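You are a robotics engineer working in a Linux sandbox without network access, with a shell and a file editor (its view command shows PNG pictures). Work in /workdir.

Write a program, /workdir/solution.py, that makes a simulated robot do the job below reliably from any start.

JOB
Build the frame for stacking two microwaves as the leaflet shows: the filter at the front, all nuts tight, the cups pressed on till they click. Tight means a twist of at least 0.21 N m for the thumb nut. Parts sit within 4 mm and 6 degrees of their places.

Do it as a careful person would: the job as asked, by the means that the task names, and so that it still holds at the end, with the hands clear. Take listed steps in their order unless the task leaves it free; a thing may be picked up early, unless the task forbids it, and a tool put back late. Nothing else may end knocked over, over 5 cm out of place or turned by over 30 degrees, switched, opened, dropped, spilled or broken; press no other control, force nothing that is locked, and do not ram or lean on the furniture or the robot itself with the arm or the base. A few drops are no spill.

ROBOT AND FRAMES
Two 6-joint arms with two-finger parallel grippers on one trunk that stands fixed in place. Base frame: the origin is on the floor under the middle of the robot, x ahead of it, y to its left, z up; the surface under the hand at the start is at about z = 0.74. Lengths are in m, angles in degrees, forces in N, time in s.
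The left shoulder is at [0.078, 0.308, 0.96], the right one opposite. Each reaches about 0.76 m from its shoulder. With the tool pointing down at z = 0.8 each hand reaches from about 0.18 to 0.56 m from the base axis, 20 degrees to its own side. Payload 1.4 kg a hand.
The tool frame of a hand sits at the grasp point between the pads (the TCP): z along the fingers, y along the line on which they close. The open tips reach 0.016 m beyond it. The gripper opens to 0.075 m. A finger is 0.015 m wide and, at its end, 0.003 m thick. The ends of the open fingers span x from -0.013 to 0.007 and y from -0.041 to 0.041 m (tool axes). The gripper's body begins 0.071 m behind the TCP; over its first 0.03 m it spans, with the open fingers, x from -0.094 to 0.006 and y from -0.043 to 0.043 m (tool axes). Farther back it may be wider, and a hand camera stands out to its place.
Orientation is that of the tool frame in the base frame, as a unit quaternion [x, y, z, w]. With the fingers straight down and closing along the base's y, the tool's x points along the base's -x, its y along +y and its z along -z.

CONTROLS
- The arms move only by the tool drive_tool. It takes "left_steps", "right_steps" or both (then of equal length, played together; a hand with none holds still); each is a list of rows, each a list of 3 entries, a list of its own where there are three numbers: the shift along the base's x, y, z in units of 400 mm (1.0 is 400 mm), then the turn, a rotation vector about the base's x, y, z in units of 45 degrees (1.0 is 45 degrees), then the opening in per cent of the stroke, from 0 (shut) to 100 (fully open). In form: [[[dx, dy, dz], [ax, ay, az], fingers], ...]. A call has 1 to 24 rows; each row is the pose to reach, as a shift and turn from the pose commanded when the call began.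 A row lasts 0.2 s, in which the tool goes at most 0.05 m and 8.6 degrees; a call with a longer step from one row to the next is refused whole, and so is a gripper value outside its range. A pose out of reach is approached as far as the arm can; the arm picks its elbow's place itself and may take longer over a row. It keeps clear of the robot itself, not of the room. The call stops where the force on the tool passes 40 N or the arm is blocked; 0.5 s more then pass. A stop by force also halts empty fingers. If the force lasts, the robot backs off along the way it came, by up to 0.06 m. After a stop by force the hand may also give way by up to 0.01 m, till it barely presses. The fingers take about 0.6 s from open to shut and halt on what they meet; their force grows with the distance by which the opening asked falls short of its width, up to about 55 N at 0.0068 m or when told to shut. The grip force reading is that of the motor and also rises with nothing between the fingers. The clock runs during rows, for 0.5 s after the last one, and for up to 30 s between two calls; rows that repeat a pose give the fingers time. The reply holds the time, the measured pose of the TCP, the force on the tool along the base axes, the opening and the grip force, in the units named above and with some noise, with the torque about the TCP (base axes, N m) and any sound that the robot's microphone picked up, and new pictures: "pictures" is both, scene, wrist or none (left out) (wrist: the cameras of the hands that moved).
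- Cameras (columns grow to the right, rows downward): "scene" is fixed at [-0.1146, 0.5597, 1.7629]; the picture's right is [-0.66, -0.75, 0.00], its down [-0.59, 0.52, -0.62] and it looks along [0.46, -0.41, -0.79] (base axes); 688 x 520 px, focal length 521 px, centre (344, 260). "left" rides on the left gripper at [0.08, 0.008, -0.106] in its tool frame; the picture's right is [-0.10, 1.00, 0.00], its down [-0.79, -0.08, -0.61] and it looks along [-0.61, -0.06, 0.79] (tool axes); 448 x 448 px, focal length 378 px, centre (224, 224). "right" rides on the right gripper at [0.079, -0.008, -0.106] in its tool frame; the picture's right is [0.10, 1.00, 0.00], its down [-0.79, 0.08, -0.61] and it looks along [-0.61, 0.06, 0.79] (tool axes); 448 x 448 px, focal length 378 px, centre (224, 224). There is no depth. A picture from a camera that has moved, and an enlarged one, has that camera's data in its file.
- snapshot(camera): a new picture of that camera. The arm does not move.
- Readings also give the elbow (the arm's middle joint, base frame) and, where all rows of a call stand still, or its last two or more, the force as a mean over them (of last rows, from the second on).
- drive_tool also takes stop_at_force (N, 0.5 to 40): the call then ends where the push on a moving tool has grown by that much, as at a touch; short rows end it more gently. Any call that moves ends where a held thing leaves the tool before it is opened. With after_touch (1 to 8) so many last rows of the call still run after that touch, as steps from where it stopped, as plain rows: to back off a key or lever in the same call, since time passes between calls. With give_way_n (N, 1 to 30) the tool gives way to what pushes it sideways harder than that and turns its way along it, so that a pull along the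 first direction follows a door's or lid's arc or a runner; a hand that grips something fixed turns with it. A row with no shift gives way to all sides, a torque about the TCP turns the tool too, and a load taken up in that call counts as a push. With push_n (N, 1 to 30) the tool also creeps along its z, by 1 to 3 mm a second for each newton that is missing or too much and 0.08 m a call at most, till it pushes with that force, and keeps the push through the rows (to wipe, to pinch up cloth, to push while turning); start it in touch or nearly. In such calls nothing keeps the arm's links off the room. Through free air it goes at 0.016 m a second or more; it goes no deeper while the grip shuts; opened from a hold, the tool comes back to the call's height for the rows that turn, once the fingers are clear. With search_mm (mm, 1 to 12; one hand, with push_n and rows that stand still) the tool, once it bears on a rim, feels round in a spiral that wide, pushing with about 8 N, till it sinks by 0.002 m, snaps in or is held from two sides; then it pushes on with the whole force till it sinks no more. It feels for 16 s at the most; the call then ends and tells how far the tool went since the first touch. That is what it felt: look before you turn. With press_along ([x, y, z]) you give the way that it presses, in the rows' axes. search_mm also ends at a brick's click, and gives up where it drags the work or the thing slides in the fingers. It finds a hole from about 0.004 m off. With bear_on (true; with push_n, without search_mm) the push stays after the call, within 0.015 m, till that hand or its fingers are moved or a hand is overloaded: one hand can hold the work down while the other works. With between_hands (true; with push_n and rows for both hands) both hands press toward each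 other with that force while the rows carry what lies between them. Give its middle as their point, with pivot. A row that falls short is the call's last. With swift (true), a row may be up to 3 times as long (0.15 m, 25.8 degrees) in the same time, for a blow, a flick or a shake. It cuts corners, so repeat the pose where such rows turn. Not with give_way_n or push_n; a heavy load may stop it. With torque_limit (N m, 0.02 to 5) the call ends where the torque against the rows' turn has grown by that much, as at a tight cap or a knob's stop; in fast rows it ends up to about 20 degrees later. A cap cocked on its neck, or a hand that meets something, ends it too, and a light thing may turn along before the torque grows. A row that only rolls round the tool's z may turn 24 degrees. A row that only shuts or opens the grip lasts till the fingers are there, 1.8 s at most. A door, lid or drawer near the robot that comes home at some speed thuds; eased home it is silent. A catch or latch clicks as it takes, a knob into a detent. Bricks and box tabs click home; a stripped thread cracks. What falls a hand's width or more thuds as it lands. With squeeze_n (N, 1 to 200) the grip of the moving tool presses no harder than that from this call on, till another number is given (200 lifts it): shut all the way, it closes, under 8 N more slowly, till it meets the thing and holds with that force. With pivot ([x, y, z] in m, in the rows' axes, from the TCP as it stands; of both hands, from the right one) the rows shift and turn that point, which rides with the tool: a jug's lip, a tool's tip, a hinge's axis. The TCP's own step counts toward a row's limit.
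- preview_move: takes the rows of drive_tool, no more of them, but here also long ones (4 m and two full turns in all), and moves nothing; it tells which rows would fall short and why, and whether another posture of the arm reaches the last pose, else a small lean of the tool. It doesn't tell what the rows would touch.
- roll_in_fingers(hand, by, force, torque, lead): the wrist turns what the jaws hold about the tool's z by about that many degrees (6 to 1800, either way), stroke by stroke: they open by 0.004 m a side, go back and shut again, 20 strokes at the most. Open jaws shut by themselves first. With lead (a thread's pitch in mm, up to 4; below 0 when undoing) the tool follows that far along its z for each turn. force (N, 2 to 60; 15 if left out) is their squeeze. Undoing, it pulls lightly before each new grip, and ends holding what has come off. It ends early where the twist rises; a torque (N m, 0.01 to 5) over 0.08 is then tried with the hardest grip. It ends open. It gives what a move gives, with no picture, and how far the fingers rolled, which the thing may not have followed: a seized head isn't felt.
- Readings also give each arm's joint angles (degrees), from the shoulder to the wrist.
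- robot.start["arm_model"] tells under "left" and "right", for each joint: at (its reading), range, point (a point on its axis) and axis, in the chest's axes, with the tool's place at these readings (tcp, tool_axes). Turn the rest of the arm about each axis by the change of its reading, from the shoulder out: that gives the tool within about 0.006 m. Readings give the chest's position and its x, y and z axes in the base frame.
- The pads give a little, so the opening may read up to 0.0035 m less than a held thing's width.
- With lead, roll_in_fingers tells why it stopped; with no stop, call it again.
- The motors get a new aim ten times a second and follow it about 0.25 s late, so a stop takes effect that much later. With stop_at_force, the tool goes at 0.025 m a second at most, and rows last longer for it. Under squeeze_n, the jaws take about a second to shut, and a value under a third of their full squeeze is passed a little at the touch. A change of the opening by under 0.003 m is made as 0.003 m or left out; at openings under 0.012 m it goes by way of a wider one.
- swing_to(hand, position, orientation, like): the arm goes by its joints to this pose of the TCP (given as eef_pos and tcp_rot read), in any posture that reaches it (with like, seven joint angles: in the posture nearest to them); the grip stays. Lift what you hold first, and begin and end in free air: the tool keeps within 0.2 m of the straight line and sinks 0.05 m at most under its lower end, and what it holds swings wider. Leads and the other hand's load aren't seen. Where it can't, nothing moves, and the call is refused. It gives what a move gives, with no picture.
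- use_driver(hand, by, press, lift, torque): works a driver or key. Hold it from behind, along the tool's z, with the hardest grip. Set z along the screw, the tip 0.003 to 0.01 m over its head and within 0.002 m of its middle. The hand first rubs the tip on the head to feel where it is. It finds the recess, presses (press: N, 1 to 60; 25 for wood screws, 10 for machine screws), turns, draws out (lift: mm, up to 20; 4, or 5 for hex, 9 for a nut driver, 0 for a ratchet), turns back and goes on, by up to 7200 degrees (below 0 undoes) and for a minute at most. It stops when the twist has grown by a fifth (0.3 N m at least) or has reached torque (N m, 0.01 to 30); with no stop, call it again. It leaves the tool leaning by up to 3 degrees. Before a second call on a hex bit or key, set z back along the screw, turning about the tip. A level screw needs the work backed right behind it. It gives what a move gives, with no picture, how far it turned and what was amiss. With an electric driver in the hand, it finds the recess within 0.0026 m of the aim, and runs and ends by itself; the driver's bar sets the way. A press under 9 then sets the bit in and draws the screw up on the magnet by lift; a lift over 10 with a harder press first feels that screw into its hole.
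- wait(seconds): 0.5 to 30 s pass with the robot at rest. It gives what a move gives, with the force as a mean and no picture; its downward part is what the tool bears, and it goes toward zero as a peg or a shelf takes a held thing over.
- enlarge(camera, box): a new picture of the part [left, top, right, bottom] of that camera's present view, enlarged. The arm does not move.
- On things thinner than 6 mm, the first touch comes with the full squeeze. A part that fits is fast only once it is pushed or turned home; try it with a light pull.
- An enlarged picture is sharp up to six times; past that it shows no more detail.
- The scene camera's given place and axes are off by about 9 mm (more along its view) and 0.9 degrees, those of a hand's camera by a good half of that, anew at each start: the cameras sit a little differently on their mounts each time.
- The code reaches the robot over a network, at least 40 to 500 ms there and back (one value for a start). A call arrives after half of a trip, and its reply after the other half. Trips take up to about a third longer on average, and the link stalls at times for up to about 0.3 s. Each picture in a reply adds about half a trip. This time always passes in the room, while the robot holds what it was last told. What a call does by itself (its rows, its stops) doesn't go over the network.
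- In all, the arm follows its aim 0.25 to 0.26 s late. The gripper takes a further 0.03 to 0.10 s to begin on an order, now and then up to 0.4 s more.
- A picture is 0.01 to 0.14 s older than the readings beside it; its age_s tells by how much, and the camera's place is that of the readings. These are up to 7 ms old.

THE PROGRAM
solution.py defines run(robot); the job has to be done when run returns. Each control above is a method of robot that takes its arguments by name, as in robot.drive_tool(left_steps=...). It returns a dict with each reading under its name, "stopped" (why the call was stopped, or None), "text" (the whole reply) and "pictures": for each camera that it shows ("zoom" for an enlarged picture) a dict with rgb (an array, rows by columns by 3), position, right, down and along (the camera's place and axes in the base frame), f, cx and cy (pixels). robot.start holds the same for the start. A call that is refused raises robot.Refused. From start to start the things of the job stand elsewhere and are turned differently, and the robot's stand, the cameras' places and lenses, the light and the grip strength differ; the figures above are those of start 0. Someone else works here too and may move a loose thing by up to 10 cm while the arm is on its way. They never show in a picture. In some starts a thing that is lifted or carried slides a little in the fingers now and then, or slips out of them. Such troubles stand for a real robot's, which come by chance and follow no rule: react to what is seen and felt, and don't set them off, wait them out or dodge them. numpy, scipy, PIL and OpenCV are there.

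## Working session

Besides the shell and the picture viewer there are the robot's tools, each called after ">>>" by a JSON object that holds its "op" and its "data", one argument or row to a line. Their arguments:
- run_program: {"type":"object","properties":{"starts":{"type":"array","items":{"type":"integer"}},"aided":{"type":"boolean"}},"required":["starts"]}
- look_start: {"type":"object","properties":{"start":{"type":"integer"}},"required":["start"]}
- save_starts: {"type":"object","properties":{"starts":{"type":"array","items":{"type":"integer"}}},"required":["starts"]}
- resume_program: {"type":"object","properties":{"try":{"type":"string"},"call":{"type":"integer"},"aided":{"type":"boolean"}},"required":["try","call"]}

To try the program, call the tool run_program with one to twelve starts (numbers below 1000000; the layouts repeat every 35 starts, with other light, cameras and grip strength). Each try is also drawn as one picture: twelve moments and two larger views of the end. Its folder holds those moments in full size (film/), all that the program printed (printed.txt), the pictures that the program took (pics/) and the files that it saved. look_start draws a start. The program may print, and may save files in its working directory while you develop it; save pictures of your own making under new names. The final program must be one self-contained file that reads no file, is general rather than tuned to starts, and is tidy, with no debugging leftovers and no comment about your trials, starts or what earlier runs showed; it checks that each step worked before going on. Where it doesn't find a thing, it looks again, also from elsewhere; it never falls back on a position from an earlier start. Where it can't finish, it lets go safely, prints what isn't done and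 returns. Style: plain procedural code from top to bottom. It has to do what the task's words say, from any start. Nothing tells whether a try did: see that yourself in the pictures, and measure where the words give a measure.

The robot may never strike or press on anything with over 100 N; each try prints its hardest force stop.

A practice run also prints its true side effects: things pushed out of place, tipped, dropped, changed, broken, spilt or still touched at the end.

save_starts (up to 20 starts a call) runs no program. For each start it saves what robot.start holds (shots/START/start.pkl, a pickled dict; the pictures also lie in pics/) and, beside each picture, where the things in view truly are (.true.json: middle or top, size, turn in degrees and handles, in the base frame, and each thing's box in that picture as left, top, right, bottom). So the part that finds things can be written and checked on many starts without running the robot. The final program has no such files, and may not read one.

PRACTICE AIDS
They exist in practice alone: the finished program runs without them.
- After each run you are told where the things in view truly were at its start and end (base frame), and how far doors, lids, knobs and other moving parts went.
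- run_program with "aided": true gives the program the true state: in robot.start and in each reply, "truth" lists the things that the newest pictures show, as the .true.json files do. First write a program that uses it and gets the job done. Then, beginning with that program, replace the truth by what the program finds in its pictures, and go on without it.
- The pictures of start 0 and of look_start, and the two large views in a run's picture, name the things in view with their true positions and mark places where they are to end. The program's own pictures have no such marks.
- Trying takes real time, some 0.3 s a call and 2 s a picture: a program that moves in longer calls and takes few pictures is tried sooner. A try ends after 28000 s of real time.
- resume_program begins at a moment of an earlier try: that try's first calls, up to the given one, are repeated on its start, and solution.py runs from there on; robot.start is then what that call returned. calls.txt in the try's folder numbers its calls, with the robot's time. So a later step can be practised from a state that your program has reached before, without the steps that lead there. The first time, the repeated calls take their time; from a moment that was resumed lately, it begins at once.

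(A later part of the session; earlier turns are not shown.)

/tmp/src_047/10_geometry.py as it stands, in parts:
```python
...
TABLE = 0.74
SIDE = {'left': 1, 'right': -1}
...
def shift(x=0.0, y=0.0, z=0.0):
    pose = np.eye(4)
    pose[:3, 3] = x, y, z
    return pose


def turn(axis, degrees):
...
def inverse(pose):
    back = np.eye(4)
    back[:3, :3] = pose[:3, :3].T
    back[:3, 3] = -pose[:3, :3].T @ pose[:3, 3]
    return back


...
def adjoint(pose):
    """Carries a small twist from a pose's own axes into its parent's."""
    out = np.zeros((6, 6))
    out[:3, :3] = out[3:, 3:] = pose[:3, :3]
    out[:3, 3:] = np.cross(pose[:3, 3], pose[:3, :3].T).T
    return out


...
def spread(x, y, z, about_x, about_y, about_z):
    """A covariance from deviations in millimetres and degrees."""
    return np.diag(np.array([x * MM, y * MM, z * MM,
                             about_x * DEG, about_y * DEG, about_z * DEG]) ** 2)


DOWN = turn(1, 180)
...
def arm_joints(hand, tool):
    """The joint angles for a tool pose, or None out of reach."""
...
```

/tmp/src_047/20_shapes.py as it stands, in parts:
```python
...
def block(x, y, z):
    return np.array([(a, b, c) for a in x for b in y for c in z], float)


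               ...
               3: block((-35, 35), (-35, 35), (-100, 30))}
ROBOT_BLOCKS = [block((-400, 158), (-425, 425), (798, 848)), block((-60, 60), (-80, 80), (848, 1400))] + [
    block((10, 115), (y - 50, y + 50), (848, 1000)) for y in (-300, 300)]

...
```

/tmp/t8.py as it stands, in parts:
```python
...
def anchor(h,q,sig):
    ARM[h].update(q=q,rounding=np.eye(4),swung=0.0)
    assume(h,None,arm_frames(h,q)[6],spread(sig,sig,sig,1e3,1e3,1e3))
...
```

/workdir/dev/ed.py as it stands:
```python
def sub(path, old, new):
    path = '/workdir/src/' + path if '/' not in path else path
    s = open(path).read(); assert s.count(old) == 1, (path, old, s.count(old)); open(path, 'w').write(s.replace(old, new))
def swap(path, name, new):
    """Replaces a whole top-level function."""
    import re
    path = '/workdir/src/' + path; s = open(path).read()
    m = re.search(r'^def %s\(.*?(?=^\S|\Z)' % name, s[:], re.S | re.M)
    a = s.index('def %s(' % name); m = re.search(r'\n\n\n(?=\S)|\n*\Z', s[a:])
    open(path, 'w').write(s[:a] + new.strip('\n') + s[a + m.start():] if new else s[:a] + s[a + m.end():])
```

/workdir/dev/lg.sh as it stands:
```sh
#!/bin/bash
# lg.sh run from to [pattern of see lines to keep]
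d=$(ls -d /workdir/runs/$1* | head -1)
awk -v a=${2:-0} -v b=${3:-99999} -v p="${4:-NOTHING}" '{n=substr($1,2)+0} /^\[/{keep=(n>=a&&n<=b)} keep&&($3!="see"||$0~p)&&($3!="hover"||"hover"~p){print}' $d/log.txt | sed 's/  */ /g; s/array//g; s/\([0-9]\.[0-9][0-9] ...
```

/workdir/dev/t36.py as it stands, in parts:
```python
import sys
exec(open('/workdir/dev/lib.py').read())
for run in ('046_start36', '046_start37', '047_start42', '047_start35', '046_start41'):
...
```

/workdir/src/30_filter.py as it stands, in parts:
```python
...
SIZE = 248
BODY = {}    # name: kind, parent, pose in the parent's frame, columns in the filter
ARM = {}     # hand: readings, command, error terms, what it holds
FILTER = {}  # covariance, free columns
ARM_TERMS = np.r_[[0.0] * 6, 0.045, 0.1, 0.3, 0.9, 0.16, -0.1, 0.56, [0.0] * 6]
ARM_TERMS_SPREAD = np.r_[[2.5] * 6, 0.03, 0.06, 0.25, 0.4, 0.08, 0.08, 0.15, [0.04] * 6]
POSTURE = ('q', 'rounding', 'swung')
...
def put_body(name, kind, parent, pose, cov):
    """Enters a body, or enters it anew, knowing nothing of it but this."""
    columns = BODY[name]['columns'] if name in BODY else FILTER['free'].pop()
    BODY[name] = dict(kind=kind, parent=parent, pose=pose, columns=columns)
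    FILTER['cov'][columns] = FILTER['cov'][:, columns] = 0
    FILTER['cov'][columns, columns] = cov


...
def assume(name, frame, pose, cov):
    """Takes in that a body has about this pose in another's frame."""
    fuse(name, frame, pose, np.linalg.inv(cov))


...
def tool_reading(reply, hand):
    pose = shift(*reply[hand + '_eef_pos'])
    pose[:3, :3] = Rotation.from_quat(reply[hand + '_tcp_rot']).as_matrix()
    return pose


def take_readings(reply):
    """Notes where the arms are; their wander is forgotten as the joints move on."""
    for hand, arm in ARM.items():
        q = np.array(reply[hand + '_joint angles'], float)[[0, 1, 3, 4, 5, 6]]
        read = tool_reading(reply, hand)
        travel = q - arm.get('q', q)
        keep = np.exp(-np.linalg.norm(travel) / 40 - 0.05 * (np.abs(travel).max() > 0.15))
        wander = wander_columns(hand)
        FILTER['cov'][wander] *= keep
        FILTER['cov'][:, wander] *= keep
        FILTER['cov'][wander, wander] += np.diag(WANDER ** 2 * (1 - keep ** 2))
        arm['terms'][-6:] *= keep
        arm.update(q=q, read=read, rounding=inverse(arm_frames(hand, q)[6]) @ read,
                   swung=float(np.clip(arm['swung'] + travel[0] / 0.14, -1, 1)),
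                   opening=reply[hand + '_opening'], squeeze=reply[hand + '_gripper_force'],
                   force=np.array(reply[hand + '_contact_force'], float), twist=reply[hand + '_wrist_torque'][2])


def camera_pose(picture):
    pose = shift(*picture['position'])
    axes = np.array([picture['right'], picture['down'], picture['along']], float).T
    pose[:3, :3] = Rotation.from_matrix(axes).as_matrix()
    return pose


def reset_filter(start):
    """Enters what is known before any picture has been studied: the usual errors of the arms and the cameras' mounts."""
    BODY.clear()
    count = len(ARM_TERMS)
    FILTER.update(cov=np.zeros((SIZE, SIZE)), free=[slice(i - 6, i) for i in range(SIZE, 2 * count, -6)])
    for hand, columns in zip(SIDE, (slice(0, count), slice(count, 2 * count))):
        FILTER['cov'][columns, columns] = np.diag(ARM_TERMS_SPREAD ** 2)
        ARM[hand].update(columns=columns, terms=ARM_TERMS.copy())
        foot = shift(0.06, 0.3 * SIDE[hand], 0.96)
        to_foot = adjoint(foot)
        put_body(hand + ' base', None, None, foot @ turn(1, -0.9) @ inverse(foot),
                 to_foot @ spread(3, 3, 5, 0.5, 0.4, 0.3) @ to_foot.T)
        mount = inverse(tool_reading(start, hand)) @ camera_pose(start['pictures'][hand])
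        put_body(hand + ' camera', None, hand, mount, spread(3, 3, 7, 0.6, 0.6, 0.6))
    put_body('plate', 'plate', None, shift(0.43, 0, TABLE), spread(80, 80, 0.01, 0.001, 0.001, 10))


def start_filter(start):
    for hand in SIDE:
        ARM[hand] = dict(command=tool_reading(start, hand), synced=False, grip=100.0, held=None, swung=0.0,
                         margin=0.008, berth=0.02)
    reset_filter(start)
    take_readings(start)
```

```bash
cd /workdir && cat > /tmp/e1.py <<'E'
import sys; sys.path.insert(0,'/workdir/dev')
from ed import *
swap('30_filter.py','reset_filter','''def reset_filter(start):
    """Enters what is known before any picture has been studied: the usual errors of the arms and the cameras' mounts."""
    BODY.clear()
    count = len(ARM_TERMS)
    FILTER.update(cov=np.zeros((SIZE, SIZE)), free=[slice(i - 6, i) for i in range(SIZE, 2 * count, -6)])
    for hand, columns in zip(SIDE, (slice(0, count), slice(count, 2 * count))):
        FILTER['cov'][columns, columns] = np.diag(ARM_TERMS_SPREAD ** 2)
        ARM[hand].update(columns=columns, terms=ARM_TERMS.copy())
        foot = shift(0.06, 0.3 * SIDE[hand], 0.96)
        to_foot = adjoint(foot)
        put_body(hand + ' base', None, None, foot @ turn(1, -0.9) @ inverse(foot),
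                 to_foot @ spread(20, 20, 20, 0.5, 0.4, 0.3) @ to_foot.T)
        anchor(hand, shift(0.35, 0.3 * SIDE[hand], 0.85) @ DOWN)
        mount = inverse(tool_reading(start, hand)) @ camera_pose(start['pictures'][hand])
        put_body(hand + ' camera', None, hand, mount, spread(3, 3, 7, 0.6, 0.6, 0.6))
    put_body('plate', 'plate', None, shift(0.43, 0, TABLE), spread(80, 80, 0.01, 0.001, 0.001, 10))
''')
sub('30_filter.py','''def reset_filter(start):''','''def anchor(hand, tool):
    """Takes in that, at one tool pose, the point between the fingers is where it is read."""
    posture = {key: ARM[hand][key] for key in POSTURE}
    ARM[hand].update(q=arm_joints(hand, tool), rounding=np.eye(4), swung=0.0)
    assume(hand, None, tool, spread(2, 2, 4, 1e3, 1e3, 1e3))
    ARM[hand].update(posture)


def reset_filter(start):''')
sub('30_filter.py','''        ARM[hand] = dict(command=tool_reading(start, hand), synced=False, grip=100.0, held=None, swung=0.0,
                         margin=0.008, berth=0.02)''','''        ARM[hand] = dict(q=joint_reading(start, hand), rounding=np.eye(4), swung=0.0, command=tool_reading(start, hand),
                         synced=False, grip=100.0, held=None, margin=0.004, berth=0.02)''')
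sub('30_filter.py','''        q = np.array(reply[hand + '_joint angles'], float)[[0, 1, 3, 4, 5, 6]]
        read = tool_reading(reply, hand)
        travel = q - arm.get('q', q)
''','''        q, read = joint_reading(reply, hand), tool_reading(reply, hand)
        travel = q - arm['q']
''')
sub('30_filter.py','''def take_readings(reply):''','''def joint_reading(reply, hand):
    return np.array(reply[hand + '_joint angles'], float)[[0, 1, 3, 4, 5, 6]]


def take_readings(reply):''')
sub('20_shapes.py','block((-400, 158), (-425, 425), (798, 848)), block((-60, 60), (-80, 80), (848, 1400))','block((-400, 162), (-425, 425), (794, 858)), block((-60, 60), (-80, 80), (858, 1400))')
sub('20_shapes.py','(y - 50, y + 50), (848, 1000))','(y - 50, y + 50), (858, 1000))')
E
cat dev/ed.py; python3 /tmp/e1.py
for s in 35 37 38 39 40 41 43; do echo == $s; awk '/CHECKPOINT 5/{k=1} /CHECKPOINT 11/{k=0} k&&/ at \[|SEATED|SETBACK|CHECKPOINT/' runs/048_start$s/log.txt | sed 's/  */ /g' | awk '{buf[NR]=$0} END{for(i=1;i<=NR;i++){ if(buf[i]~/SEATED\? /){ for(j=i-3;j<=i;j++) if(buf[j]~/ at |SEATED/) print substr(buf[j],1,110)}}}'; done
```

```text
def sub(path, old, new):
    path = '/workdir/src/' + path if '/' not in path else path
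    s = open(path).read(); assert s.count(old) == 1, (path, old, s.count(old)); open(path, 'w').write(s.replace(old, new))
def swap(path, name, new):
    """Replaces a whole top-level function."""
    import re
    path = '/workdir/src/' + path; s = open(path).read()
    m = re.search(r'^def %s\(.*?(?=^\S|\Z)' % name, s[:], re.S | re.M)
    a = s.index('def %s(' % name); m = re.search(r'\n\n\n(?=\S)|\n*\Z', s[a:])
    open(path, 'w').write(s[:a] + new.strip('\n') + s[a + m.start():] if new else s[:a] + s[a + m.end():])
== 35
[229 438s] at [[1.0, -2.2, 41.5], [3.1, -2.2, 45.7]] [-4.1 -1.3 -1.2]
[231 441s] at [[0.6, -1.8, 41.2], [2.6, -1.8, 44.7]] [-2.1 -0.9 -1.5]
[233 444s] at [[1.5, -1.2, 40.4], [1.8, -1.3, 44.9]] [0.7 0. 0.5]
[237 449s] SEATED? long vent 1 True [[-0.9, -1.6, -0.0], [1.0, -1.6, 1.2]] 0.3870181461278202
[278 519s] at [[0.1, 0.3, 37.9], [-0.5, 0.1, 22.2]] [ 3.9 -1. -0.9]
[280 523s] at [[0.2, 0.4, 16.5], [-0.1, 0.4, 3.9]] [-0.3 -0.5 0.1]
[282 530s] at [[1.1, 1.2, 0.2], [1.1, 0.9, 2.2]] [2.1 0.5 1.4]
[286 535s] SEATED? short vent 1 True [[-0.4, -0.3, 1.1], [-0.4, -0.5, 1.0]] 0.1888838534479568
[326 610s] at [[-1.8, -0.1, 2.6], [-1.8, -0.2, 4.9]] [4.1 0. 1.4]
[328 617s] at [[0.5, 1.6, 2.7], [0.5, 1.0, 1.0]] [ 0.6 -0.7 0.6]
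[330 623s] at [[0.0, 1.3, 2.8], [0.0, 1.2, 1.9]] [3.5 0.6 2.2]
[334 628s] SEATED? short vent 2 True [[0.2, 1.1, 2.7], [0.2, 0.6, 0.7]] 0.9886667643731971
[377 702s] at [[1.1, 1.2, 42.1], [-0.1, 1.1, 32.2]] [-1.5 3.1 -1.6]
[379 706s] at [[2.5, 1.8, 5.8], [0.5, 1.8, 0.5]] [ 0. -0.2 1.1]
[381 713s] at [[-0.1, -1.1, 0.2], [0.6, -1.1, 1.2]] [ 0.4 -2.4 1.1]
[385 718s] SEATED? filter 1 True [[-0.1, 0.0, 0.2], [0.6, 0.0, 0.7]] 0.1500199479099152
[409 759s] at [[-1.6, -2.2, 40.2], [-1.6, -2.9, 39.7]] [-0.9 -1.4 -4.4]
[412 764s] at [[0.0, 0.6, 22.3], [0.0, 0.1, 23.0]] [-1.1 -0.3 -3.8]
[414 768s] at [[0.2, 1.1, 0.7], [0.2, 0.6, 1.4]] [ 2.6 -0.5 -1.2]
[418 774s] SEATED? rail 1 True [[0.1, 0.8, 0.8], [0.1, 0.6, 0.8]] 0.6360002450231573
[445 820s] at [[-0.4, -0.8, 26.0], [-0.4, 0.4, 25.8]] [-0.7 0.3 -3.9]
[447 823s] at [[-0.3, -0.7, 22.2], [-0.3, 0.0, 22.9]] [-0.6 -0.5 -2.8]
[449 826s] at [[-0.7, -1.0, 0.9], [-0.7, -0.2, 0.9]] [ 2.7 0.5 -1.9]
[453 832s] SEATED? rail 2 True [[-0.6, -1.3, 0.7], [-0.6, 0.1, 0.6]] 0.37734209318752004
== 37
[221 425s] at [[-0.4, 1.8, 46.9], [2.4, 1.7, 35.5]] [-2.9 0.9 -0.4]
[223 428s] at [[-0.1, 1.8, 44.6], [2.0, 1.7, 35.5]] [-3.1 0.5 -1.4]
[225 432s] at [[0.2, 0.4, 28.8], [2.5, 0.3, 19.3]] [-2. -0.1 -0.1]
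[229 437s] SEATED? long vent 1 True [[1.7, 1.7, -0.7], [-1.6, 1.7, 2.3]] 0.60329188532298
[266 502s] at [[-0.8, 0.9, 39.1], [-1.3, 1.2, 22.9]] [ 2.8 0.3 -1.9]
[268 506s] at [[-1.0, 0.6, 16.5], [-1.5, 1.3, 1.6]] [-1. -0.5 2.6]
[270 512s] at [[1.9, 1.1, 0.6], [1.9, 0.8, 0.7]] [ 3. -0.9 2.1]
[274 518s] SEATED? short vent 1 True [[0.9, -0.2, 1.5], [0.9, -0.3, 1.6]] 0.18320146970983225
[383 674s] at [[-0.5, -0.6, 44.5], [-1.1, -0.3, 28.4]] [ 0.7 0.3 -0.7]
[385 678s] at [[-0.4, -0.4, 15.9], [-0.9, -0.2, 0.8]] [-1.4 -0.5 3.6]
[387 684s] at [[0.9, 0.9, 2.0], [0.9, 0.9, 1.6]] [0.7 0. 1.2]
[391 689s] SEATED? short vent 2 True [[0.6, 0.7, 2.0], [0.6, 0.5, 1.2]] 0.9019496361697469
[444 769s] at [[1.7, 1.7, 43.4], [-0.9, 1.5, 31.8]] [-1.5 2.3 0.7]
[446 773s] at [[3.3, 0.7, 7.8], [0.0, 0.6, 0.0]] [-0.8 -0.9 3. ]
[448 779s] at [[-0.6, -1.2, 0.6], [0.5, -1.2, -0.7]] [ 1.7 -1.7 1.7]
[452 784s] SEATED? filter 1 True [[-0.1, -0.0, -0.1], [0.2, -0.0, -0.4]] 0.2937957044255951
[475 824s] at [[-4.1, 0.7, 41.2], [-4.1, -0.6, 37.6]] [-0.8 0.7 -3.5]
[479 832s] at [[-0.3, 1.0, 23.8], [-0.3, 0.0, 22.7]] [-0.9 0.9 -4.4]
[481 835s] at [[0.4, 0.8, 0.3], [0.4, 0.4, 0.7]] [1.2 0.2 0.2]
[485 840s] SEATED? rail 1 True [[0.4, 1.0, 0.3], [0.4, 0.0, 1.3]] 0.786494737800467
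[512 887s] at [[-0.8, 0.5, 28.1], [-0.8, 0.7, 28.2]] [ 0.4 -0.1 -2.6]
[514 890s] at [[-0.8, 0.3, 20.5], [-0.8, 0.3, 20.3]] [-1.8 0. -3. ]
[516 893s] at [[-0.4, 0.3, -0.2], [-0.4, 0.2, 0.1]] [ 1.3 0.7 -0.8]
[520 899s] SEATED? rail 2 True [[-0.6, 0.3, -0.2], [-0.6, -0.3, -0.5]] 0.3767494335814371
== 38
[204 408s] at [[0.6, -2.0, 66.4], [-0.3, -2.6, 44.2]] [ 2.1 0.7 -1.2]
[218 427s] at [[-0.5, 2.5, 44.9], [0.4, 2.5, 39.4]] [-5.5 -0.3 -1.5]
[220 430s] at [[0.5, 1.5, 36.6], [0.9, 1.5, 33.6]] [1. 0.4 0.7]
[224 436s] SEATED? long vent 1 True [[1.5, 0.8, -1.1], [-1.4, 0.8, 1.5]] 0.5435382196415024
[266 534s] at [[-0.6, 0.6, 38.9], [-1.2, -0.5, 21.8]] [ 3.7 0.5 -1.5]
[268 538s] at [[0.1, 0.6, 16.0], [-0.4, 0.4, 1.5]] [-0.6 0.1 -0.1]
[270 544s] at [[-0.6, -0.4, 1.2], [-0.6, -0.5, 1.4]] [ 3.2 -0.1 3.1]
[274 550s] SEATED? short vent 1 True [[-0.6, -0.3, 1.0], [-0.6, -0.6, 0.8]] 0.5350015588675284
[311 613s] at [[-0.5, -0.5, 38.2], [-1.0, 1.2, 23.1]] [ 2.5 1. -1.6]
[313 617s] at [[0.1, -0.7, 14.5], [-0.2, 1.3, 1.2]] [-0.3 0.4 0.3]
[315 623s] at [[-0.7, 0.4, 1.0], [-0.7, -0.4, 0.5]] [3.1 0.5 0.5]
[319 629s] SEATED? short vent 2 True [[-0.8, 0.3, 1.3], [-0.8, -0.3, 0.8]] 0.6984027397441039
[374 754s] at [[0.8, -1.0, 32.8], [-0.7, -1.2, 45.0]] [-2. -0.6 0.3]
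[376 758s] at [[1.2, -0.8, 1.0], [0.2, -0.9, 12.8]] [0.7 1. 1.9]
[378 764s] at [[-0.7, 1.4, 1.0], [-0.2, 1.4, 0.3]] [-1.6 -2.8 2.2]
[382 770s] SEATED? filter 1 None [[0.0, 0.0, -0.0], [0.0, -0.0, -0.0]] 1.2074182697257333e-06
[410 818s] at [[-0.3, 0.5, 24.6], [-0.3, -0.4, 25.3]] [-1.6 0.3 -3.9]
[412 822s] at [[-0.4, 0.4, 1.0], [-0.4, -0.8, 6.5]] [ 1.1 -0.1 1. ]
[414 828s] at [[0.2, 2.0, 0.2], [0.2, 3.0, -0.0]] [ 4.3 0.1 -1.8]
[418 833s] SEATED? rail 1 True [[1.3, 0.1, 0.8], [1.3, 0.4, 0.9]] 0.3820513272802276
[537 1022s] at [[-0.8, 0.4, 3.3], [-0.8, 0.8, 5.6]] [ 0.2 -0.2 0. ]
[539 1028s] at [[-1.1, 0.5, 2.1], [-1.1, 1.4, 5.5]] [ 3. 1.6 -1.7]
[541 1035s] at [[0.8, -1.0, -0.1], [0.8, -1.5, -0.9]] [ 0.3 0.3 -0.6]
[545 1040s] SEATED? rail 2 True [[0.9, -0.9, -0.2], [0.9, -0.9, -0.3]] 0.04783510701834578
== 39
[205 390s] at [[0.6, -2.5, 33.3], [-0.5, -2.7, 46.8]] [-4.8 -1.2 -1.2]
[207 393s] at [[1.2, -2.2, 32.7], [-0.3, -2.3, 43.8]] [-4. -1.5 -2.3]
[209 396s] at [[2.1, -1.2, 19.8], [1.4, -1.3, 27.8]] [1. 1. 0.4]
[213 402s] SEATED? long vent 1 True [[0.5, 0.0, 0.7], [1.7, 0.0, 0.9]] 0.8369812387524848
[251 472s] at [[0.7, 1.1, 40.1], [0.1, 0.7, 24.6]] [ 2.6 0.3 -1.1]
[253 476s] at [[0.8, 0.5, 13.7], [0.5, 0.3, 0.9]] [ 0.2 -0.8 -0.3]
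[255 482s] at [[-0.1, 0.7, 0.5], [-0.1, 1.1, 0.7]] [ 3. -0.4 1.2]
[259 488s] SEATED? short vent 1 True [[-0.5, -0.1, 0.9], [-0.5, 0.0, 0.6]] 0.17914521374088396
[299 562s] at [[-0.3, -0.8, 38.9], [-0.9, 0.1, 22.6]] [ 2.8 0.9 -1.6]
[301 566s] at [[0.7, -0.9, 13.4], [0.4, 0.2, 1.1]] [-0.5 -0.1 0.7]
[303 572s] at [[-0.7, 0.6, 0.7], [-0.7, 0.0, 1.8]] [ 2.9 -0.5 -0.1]
[307 578s] SEATED? short vent 2 True [[-1.2, 1.2, 1.4], [-1.2, -0.1, 0.4]] 1.1933317273651098
[345 648s] at [[-0.0, 0.5, 43.1], [-0.4, 0.4, 34.7]] [-2.3 3.2 -1.1]
[347 652s] at [[1.6, -0.4, 8.6], [0.6, -0.4, 2.8]] [-0.2 -0.9 2.9]
[349 658s] at [[1.4, 0.1, 2.4], [0.6, 0.1, 0.9]] [ 1.1 -0.7 1.1]
[353 664s] SEATED? filter 1 None [[0.0, 0.0, -0.0], [0.0, -0.0, -0.0]] 0.0
[380 714s] at [[-0.9, 0.2, 38.9], [-0.9, -0.3, 39.1]] [-0.5 -0.4 -3.8]
[383 719s] at [[0.5, -0.1, 24.1], [0.5, -0.5, 23.4]] [-0.8 -0.2 -3.7]
[385 722s] at [[1.7, -0.2, -0.4], [1.7, -0.4, -0.1]] [-0.2 -0.3 -1.7]
[389 728s] SEATED? rail 1 True [[1.5, -0.1, -0.0], [1.5, -0.2, 0.4]] 0.7883242833745295
[422 791s] at [[-1.0, 1.2, 18.8], [-1.1, -0.2, 23.0]] [ 2.5 -0.4 -5.1]
[424 795s] at [[0.8, 1.1, 6.2], [0.7, 0.4, 14.4]] [ 0.3 0.2 -1.2]
[426 801s] at [[0.4, -0.6, 0.2], [0.4, 0.5, 1.0]] [ 2.6 -0.1 -1. ]
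[430 807s] SEATED? rail 2 True [[0.7, -0.7, 0.4], [0.7, 0.7, 0.9]] 0.3285658472837017
== 40
[255 541s] at [[0.8, 1.2, 45.9], [0.7, 1.1, 35.1]] [-1.1 1.1 -0.7]
[257 544s] at [[0.6, 1.4, 42.2], [0.7, 1.3, 34.7]] [-3.2 0. -0.7]
[259 548s] at [[1.2, 1.5, 35.2], [0.8, 1.5, 33.9]] [-0.7 0.6 1.5]
[263 554s] SEATED? long vent 1 True [[1.8, 1.6, -0.3], [-1.3, 1.5, 1.7]] 0.4966514997811375
[300 626s] at [[-0.5, 0.7, 40.1], [-1.0, 1.1, 25.1]] [ 3.2 -0.7 -1.6]
[302 631s] at [[-0.2, 0.9, 13.5], [-0.5, 1.2, 1.3]] [-1.3 -0.4 0.5]
[304 638s] at [[1.0, 0.2, 0.7], [1.0, 0.1, 0.8]] [3.2 0.7 1.8]
[308 644s] SEATED? short vent 1 True [[0.8, -0.9, 1.1], [0.8, -0.7, 0.8]] 1.1837394201444158
[343 717s] at [[-1.6, 0.3, 37.5], [-2.1, -1.3, 22.3]] [ 3.3 2.1 -1. ]
[345 721s] at [[-0.4, 0.1, 15.2], [-0.8, -1.3, 3.1]] [-0.7 0. 0.6]
[347 728s] at [[-1.1, 0.6, 1.2], [-1.1, -0.4, 1.2]] [3.7 1.6 1.6]
[351 735s] SEATED? short vent 2 True [[-1.1, 0.4, 0.9], [-1.1, -0.6, 0.6]] 0.3444368259169329
[393 817s] at [[0.7, 2.3, 42.9], [-1.9, 2.2, 33.8]] [-0.9 1.4 -0.4]
[395 821s] at [[2.7, 0.0, 5.2], [-0.0, -0.0, -1.0]] [ 0.1 -0.6 3. ]
[397 828s] at [[1.3, 0.3, -2.3], [-0.1, 0.3, -0.5]] [ 1.8 -0.5 1.1]
[401 834s] SEATED? filter 1 True [[0.4, 0.1, -0.6], [0.0, 0.0, 0.3]] 0.5906642413749412
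[426 883s] at [[-3.5, -0.8, 40.8], [-3.5, -0.9, 37.4]] [-0.9 0.5 -3.8]
[430 892s] at [[1.0, 0.1, 25.2], [1.0, 0.7, 25.1]] [ 0.1 -0.5 -3.6]
[432 896s] at [[0.3, 0.4, 0.4], [0.3, 1.5, 0.1]] [ 1.7 0.6 -0.1]
[436 902s] SEATED? rail 1 True [[0.2, 0.6, 1.0], [0.2, 0.5, 1.1]] 0.6306674713348192
[467 961s] at [[-0.6, 0.0, 5.5], [-0.6, -0.4, 5.7]] [1. 0.6 1.1]
[469 968s] at [[-0.5, -0.3, 5.5], [-0.6, 0.1, 6.5]] [ 0.3 -0.3 -1.3]
[471 975s] at [[0.7, -0.3, 0.3], [0.7, -0.0, 1.0]] [ 1.1 0. -1.8]
[475 982s] SEATED? rail 2 True [[0.9, -1.3, -1.2], [0.9, -1.7, -1.0]] 0.3221459058907711
== 41
[314 684s] at [[1.3, -2.0, 34.3], [0.3, -2.1, 45.2]] [-3.5 -0.6 -1.6]
[316 689s] at [[1.7, -1.2, -0.6], [1.2, -1.3, 7.4]] [0.2 0. 0.7]
[318 695s] at [[-0.3, 1.9, 1.9], [1.0, 1.9, 1.9]] [ 4.7 0.8 -0.9]
[322 702s] SEATED? long vent 1 True [[-0.2, 1.4, 1.6], [1.4, 1.4, 1.2]] 1.931412221431435
[368 789s] at [[0.2, 0.0, 40.4], [-0.2, -1.0, 26.1]] [ 3. -0.5 -2.4]
[370 793s] at [[0.1, -0.2, 13.9], [-0.2, -0.7, 1.9]] [-0.5 -0.1 2.6]
[372 800s] at [[1.7, -0.2, 1.5], [1.7, -1.4, 2.1]] [ 0. -1.2 3.1]
[376 806s] SEATED? short vent 1 True [[1.2, -0.8, 1.7], [1.2, -1.9, 1.8]] 0.33893283363112825
[412 877s] at [[-0.5, -2.7, 39.5], [-1.0, -2.3, 24.0]] [ 2.7 0.1 -2.1]
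[414 882s] at [[-0.4, -2.1, 14.6], [-0.8, -1.8, 1.5]] [-0.1 0. 0.8]
[416 888s] at [[0.3, -0.5, 1.3], [0.3, -1.2, 1.7]] [3.7 0.6 1.8]
[420 894s] SEATED? short vent 2 True [[-0.2, 0.2, 1.2], [-0.2, -0.5, 0.5]] 0.7841516339353768
[481 1029s] at [[1.0, 11.4, 15.3], [7.7, 8.9, 60.4]] [-0.5 -7.6 13.1]
[483 1036s] at [[4.7, 12.9, 14.7], [0.4, 10.3, 61.2]] [ 0. -4.2 13.1]
[485 1042s] at [[5.9, 13.2, 14.0], [-2.4, 10.3, 63.1]] [ 0.9 -1.9 9. ]
[489 1049s] SEATED? filter 1 True [[25.5, 1.8, 9.4], [-29.2, -2.5, -17.4]] 19.109983321726073
== 43
[462 716s] at [[-0.1, 1.0, 52.7], [-0.7, 0.8, 41.0]] [-1.2 -0.6 -0.6]
[470 724s] at [[3.6, 1.7, 42.6], [-1.1, 1.6, 40.4]] [ 0.4 -0.5 0. ]
[472 727s] at [[3.3, 1.4, 41.3], [-1.1, 1.4, 39.9]] [1.9 0.2 1.7]
[476 732s] SEATED? long vent 1 True [[3.5, 1.3, 2.1], [-3.3, 1.2, 2.8]] 0.9622951439237721
[514 802s] at [[-0.9, 0.0, 37.6], [-1.3, 0.5, 23.9]] [ 2.8 -0.4 -0.8]
[516 806s] at [[0.1, -0.2, 13.9], [-0.2, 0.1, 3.6]] [-0.6 -0.4 0.3]
[518 812s] at [[0.4, 2.7, -0.3], [0.4, 2.4, 0.2]] [ 1.2 -1.4 0.5]
[522 818s] SEATED? short vent 1 True [[-0.4, 0.7, 0.6], [-0.4, 0.6, 0.9]] 0.481162043055744
[557 884s] at [[-0.1, -1.1, 39.6], [-0.7, 0.5, 22.9]] [ 3.4 0.9 -1.2]
[559 887s] at [[0.8, -1.1, 16.2], [0.3, 0.4, 1.3]] [-0.8 -0.7 0.3]
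[561 894s] at [[-0.4, 0.8, 1.2], [-0.4, 0.8, 1.3]] [ 3. 0. -0.2]
[565 899s] SEATED? short vent 2 True [[-0.4, 1.3, 1.2], [-0.4, 1.1, 1.4]] 1.3142819114162876
[657 1030s] at [[1.8, 3.0, 45.6], [-1.6, 2.7, 31.8]] [-0.8 0.9 -0.7]
[659 1034s] at [[2.8, 3.0, 9.1], [-0.7, 2.9, 1.0]] [-0.6 -1. 2.2]
[661 1041s] at [[-0.5, -0.8, 0.5], [-0.3, -0.8, -0.6]] [ 2.4 -1.5 1.1]
[665 1046s] SEATED? filter 1 True [[0.3, 0.0, -0.7], [-0.4, 0.0, -0.3]] 0.6400638846160213
[689 1087s] at [[-0.2, -0.2, 41.4], [-0.2, -2.2, 41.5]] [-0.9 -0.4 -4.3]
[693 1094s] at [[-1.2, 0.3, 23.6], [-1.2, -0.0, 22.8]] [-0.4 0.1 -3.2]
[695 1098s] at [[0.8, 0.3, 0.3], [0.8, 0.5, 0.4]] [ 0.8 -0.1 -0.1]
[699 1103s] SEATED? rail 1 True [[0.8, 0.1, 0.6], [0.8, 0.5, 0.6]] 0.43988150655842373
[730 1161s] at [[-1.4, -0.3, 24.7], [-1.5, 0.7, 22.3]] [ 3. 1.1 -5.3]
[732 1165s] at [[-0.9, -0.6, 6.3], [-0.9, -0.6, 7.1]] [ 1.2 0.4 -2.3]
[734 1171s] at [[-0.6, 0.2, 0.3], [-0.6, -0.0, 0.3]] [ 0.8 0.3 -2. ]
[738 1177s] SEATED? rail 2 True [[-0.5, -0.2, -0.1], [-0.5, -0.8, -0.3]] 0.8489437781068111
```

```bash
cd /workdir && bash dev/lg.sh 048_start43 180 330 | cut -c1-100
```

```text
[180 351s] closed long vent 1 2.5 of 3.0 54.3 (3.89 -2.32 -0.85 | -0.02 0.54 0.17)
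[180 351s] draw out 0.11 0.03 0.35 [-0.64 -0.00 0. ]
[182 356s] lifted [ -8.18 3.52 -29.21] [-59.09 -3.39 10.85] [ 9.3 -1.8 -3.1]
[192 374s] at [[-0.0, -5.8, 74.1], [-0.9, -6.2, 55.3]] [ 3. -0.3 -1.3]
[193 377s] steer [-1.6 0. ] [73.7 53.7]
[195 380s] at [[3.8, -1.8, 67.9], [0.2, -2.2, 48.8]] [-1. 0.2 -2.2]
[195 380s] steer [-0.8 0.2] [67.9 48.8]
[196 381s] steer [-0.7 0.3] [67.2 49.3]
[197 382s] steer [-2.5 -1.5] [68.3 49.6]
[199 384s] at [[4.5, -2.0, 66.4], [1.1, -2.5, 47.4]] [ 2.3 -0.5 -0.6]
[201 387s] at [[5.0, -2.1, 65.8], [1.1, -2.6, 47.4]] [ 2.1 -0.7 -0.7]
[201 387s] steer [-2. -0.7] [65.8 47.4]
[203 390s] at [[5.5, -2.0, 62.9], [0.9, -2.3, 47.2]] [ 2.6 -0.8 0.1]
[205 392s] at [[5.9, -2.0, 62.3], [1.1, -2.2, 47.3]] [ 0.5 -0.5 0.4]
[205 392s] steer [-2.8 -0.7] [62.3 47.3]
[207 395s] at [[6.1, -1.8, 61.8], [1.1, -2.1, 47.4]] [-1.4 0.1 0.5]
[209 398s] at [[6.7, -1.6, 54.9], [0.6, -1.7, 44.7]] [-0.2 0.2 -0.5]
[212 404s] short 1.9
[213 406s] short 1.1
[214 407s] short 0.8
[215 408s] short 0.5
[216 410s] steer [-3.9 -1.7] [53.4 39.6]
[217 411s] steer [-3.2 -1.6] [53.3 39.5]
[218 412s] steer [-3.2 -1.5] [53.8 39.3]
[219 413s] steer [ 4.8 -1.5] [54.4 38.1]
[220 414s] steer [ 4.1 -1.4] [54.2 38.2]
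[221 415s] steer [ 1.8 -1.3] [54.8 37.9]
[224 419s] at [[1.8, -1.0, 52.5], [1.7, -1.2, 39.9]] [-4.8 0.6 0.1]
[224 419s] steer [ 1.4 -1.1] [52.5 39.9]
[225 420s] steer [ 1.9 -1.5] [52.8 39.6]
[226 421s] steer [-3.4 -1.2] [52.5 39.7]
[227 422s] steer [-3. -1.1] [52.7 39.4]
[228 423s] steer [-3. -1.1] [52.8 39.5]
[229 424s] steer [-2.9 -1.1] [52.6 39.3]
[232 427s] at [[6.6, -1.4, 53.2], [1.9, -1.6, 39.6]] [-3.7 0.9 0.8]
[232 427s] steer [-3.4 -1.3] [53.2 39.6]
[233 428s] steer [-3.3 -1.1] [53.3 39.7]
[234 429s] steer [-2.7 -1.8] [53.2 39.7]
[235 430s] steer [-1.9 -1.2] [52.8 39.4]
[236 431s] steer [-2.3 -1. ] [52.8 39.4]
[237 432s] steer [ 0.3 -1.4] [53.2 39.5]
[240 435s] at [[3.1, -1.7, 53.9], [2.5, -2.0, 39.0]] [-1.8 -0.1 0.8]
[240 435s] steer [ 0.1 -1.9] [53.9 39. ]
[241 436s] steer [-0. -2.] [54. 39.1]
[242 437s] steer [-0.1 -2.1] [54. 39.1]
[243 438s] steer [-0.9 -1.4] [54.2 39.1]
[244 439s] steer [-0.7 -1.5] [54. 38.9]
[245 440s] steer [-1. -0.9] [54.4 38.6]
[248 443s] at [[4.9, -0.8, 52.2], [0.9, -1.0, 40.6]] [-4.2 0.4 0.1]
[248 443s] steer [-1.7 -0.3] [52.2 40.6]
[249 444s] steer [-1.4 -0.5] [52.4 40.7]
[250 445s] steer [-1.2 -0.5] [53. 40.7]
[251 446s] steer [-1.3 -0.4] [52.5 40.8]
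[252 447s] steer [-0.7 -0.6] [52.7 40.4]
[253 448s] steer [ 0.7 -1.2] [52. 40.7]
[256 451s] FOLLOW right 0.70 0.95 n 160 sur 1.6 (-3.00 0.46 -1.25 | -0.10 0.40 -0.04)
[256 451s] at [[2.8, -1.5, 54.1], [2.2, -1.7, 40.2]] [-0.1 0.5 1.8]
[257 453s] SETBACK a long vent does not go in
[266 468s] at [[4.5, -1.0, 76.9], [0.2, -1.5, 56.2]] [ 2.1 -0.1 -1.3]
[267 470s] steer [-1.3 0.2] [76.8 56.1]
[269 473s] at [[8.1, 0.8, 67.9], [1.6, 0.4, 50.6]] [ 3.1 -1. 0.4]
[269 473s] steer [-4.8 -1.1] [67.9 50.6]
[270 474s] steer [-5.2 -0.7] [66.5 48.3]
[271 476s] steer [-1.4 2.4] [65.4 48.2]
[272 476s] steer [-1.4 2.4] [65.3 48.1]
[273 478s] steer [-2. 1.6] [65.6 48. ]
[275 479s] at [[6.3, 2.2, 58.4], [-1.6, 2.1, 50.9]] [ 3.8 -1.6 -0.3]
[275 479s] steer [-3. 2.2] [58.4 50.9]
[276 481s] steer [1.9 2.1] [57.8 51. ]
[277 482s] steer [-1. -2.9] [57.8 50.7]
[279 484s] at [[4.7, 1.8, 56.4], [3.1, 1.7, 51.0]] [ 0.4 0.6 -1. ]
[279 484s] steer [-1.3 -2.5] [56.4 51. ]
[280 485s] steer [ 1. -0.1] [56.2 51. ]
[281 486s] steer [0.7 0.2] [56.3 51.2]
[282 487s] steer [-0.2 -0.1] [56.6 50.6]
[283 488s] steer [-0.7 1.7] [54.7 50. ]
[284 489s] steer [-2.4 2.1] [54.3 49.3]
[287 492s] at [[-0.2, 3.3, 52.9], [-7.2, 3.2, 50.4]] [-4.9 0.8 -1.7]
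[287 492s] steer [3.5 7.7] [52.9 50.4]
[288 494s] steer [-1.1 7.1] [53.2 49.5]
[289 495s] steer [-0.9 5.7] [53.8 48.8]
[290 496s] steer [-0.9 5.7] [53.9 48.9]
[291 497s] steer [-0.7 3.2] [54.3 49.4]
[292 498s] steer [0.4 0.7] [54.3 50. ]
[295 500s] at [[3.9, 2.0, 52.4], [0.4, 2.0, 50.7]] [ 1.7 -0.5 0.3]
[296 502s] SETBACK a long vent does not go in
[305 518s] at [[4.5, -6.1, 82.8], [3.3, -6.6, 61.5]] [ 1. 0.4 -0.7]
[307 523s] steer [1.2 2.3] [71.1 51.2]
[308 524s] steer [0.7 0.5] [69.9 49.9]
[310 526s] at [[2.9, -2.9, 69.0], [0.8, -3.4, 48.0]] [-1.1 0. -2.1]
[312 529s] at [[3.7, -2.5, 66.6], [1.0, -3.1, 44.6]] [ 0.3 0.2 -1.4]
[315 536s] short 2.4
[316 537s] short 2.3
[317 539s] short 2.3
[318 541s] short 2.1
[320 544s] steer [ 6.2 -0.3] [58. 34.]
[321 545s] steer [5.3 0.3] [58. 33.8]
[322 546s] steer [ 4.9 -0.2] [58.1 33.9]
[323 547s] steer [ 0.6 -0.4] [57.7 33.6]
[324 548s] steer [ 0.6 -0.4] [57.9 33.8]
[325 549s] steer [-0.4 -0.2] [58.3 33.6]
[327 552s] at [[5.8, 2.1, 51.4], [0.3, 1.8, 38.1]] [-2.4 0.6 -0.2]
[327 552s] steer [-2.3 0.6] [51.4 38.1]
[328 553s] steer [-1.8 -0.4] [51.7 38.5]
[329 554s] steer [-1.4 -0.9] [51.5 38.9]
[330 555s] steer [-1.4 -0.9] [51.6 39. ]
```

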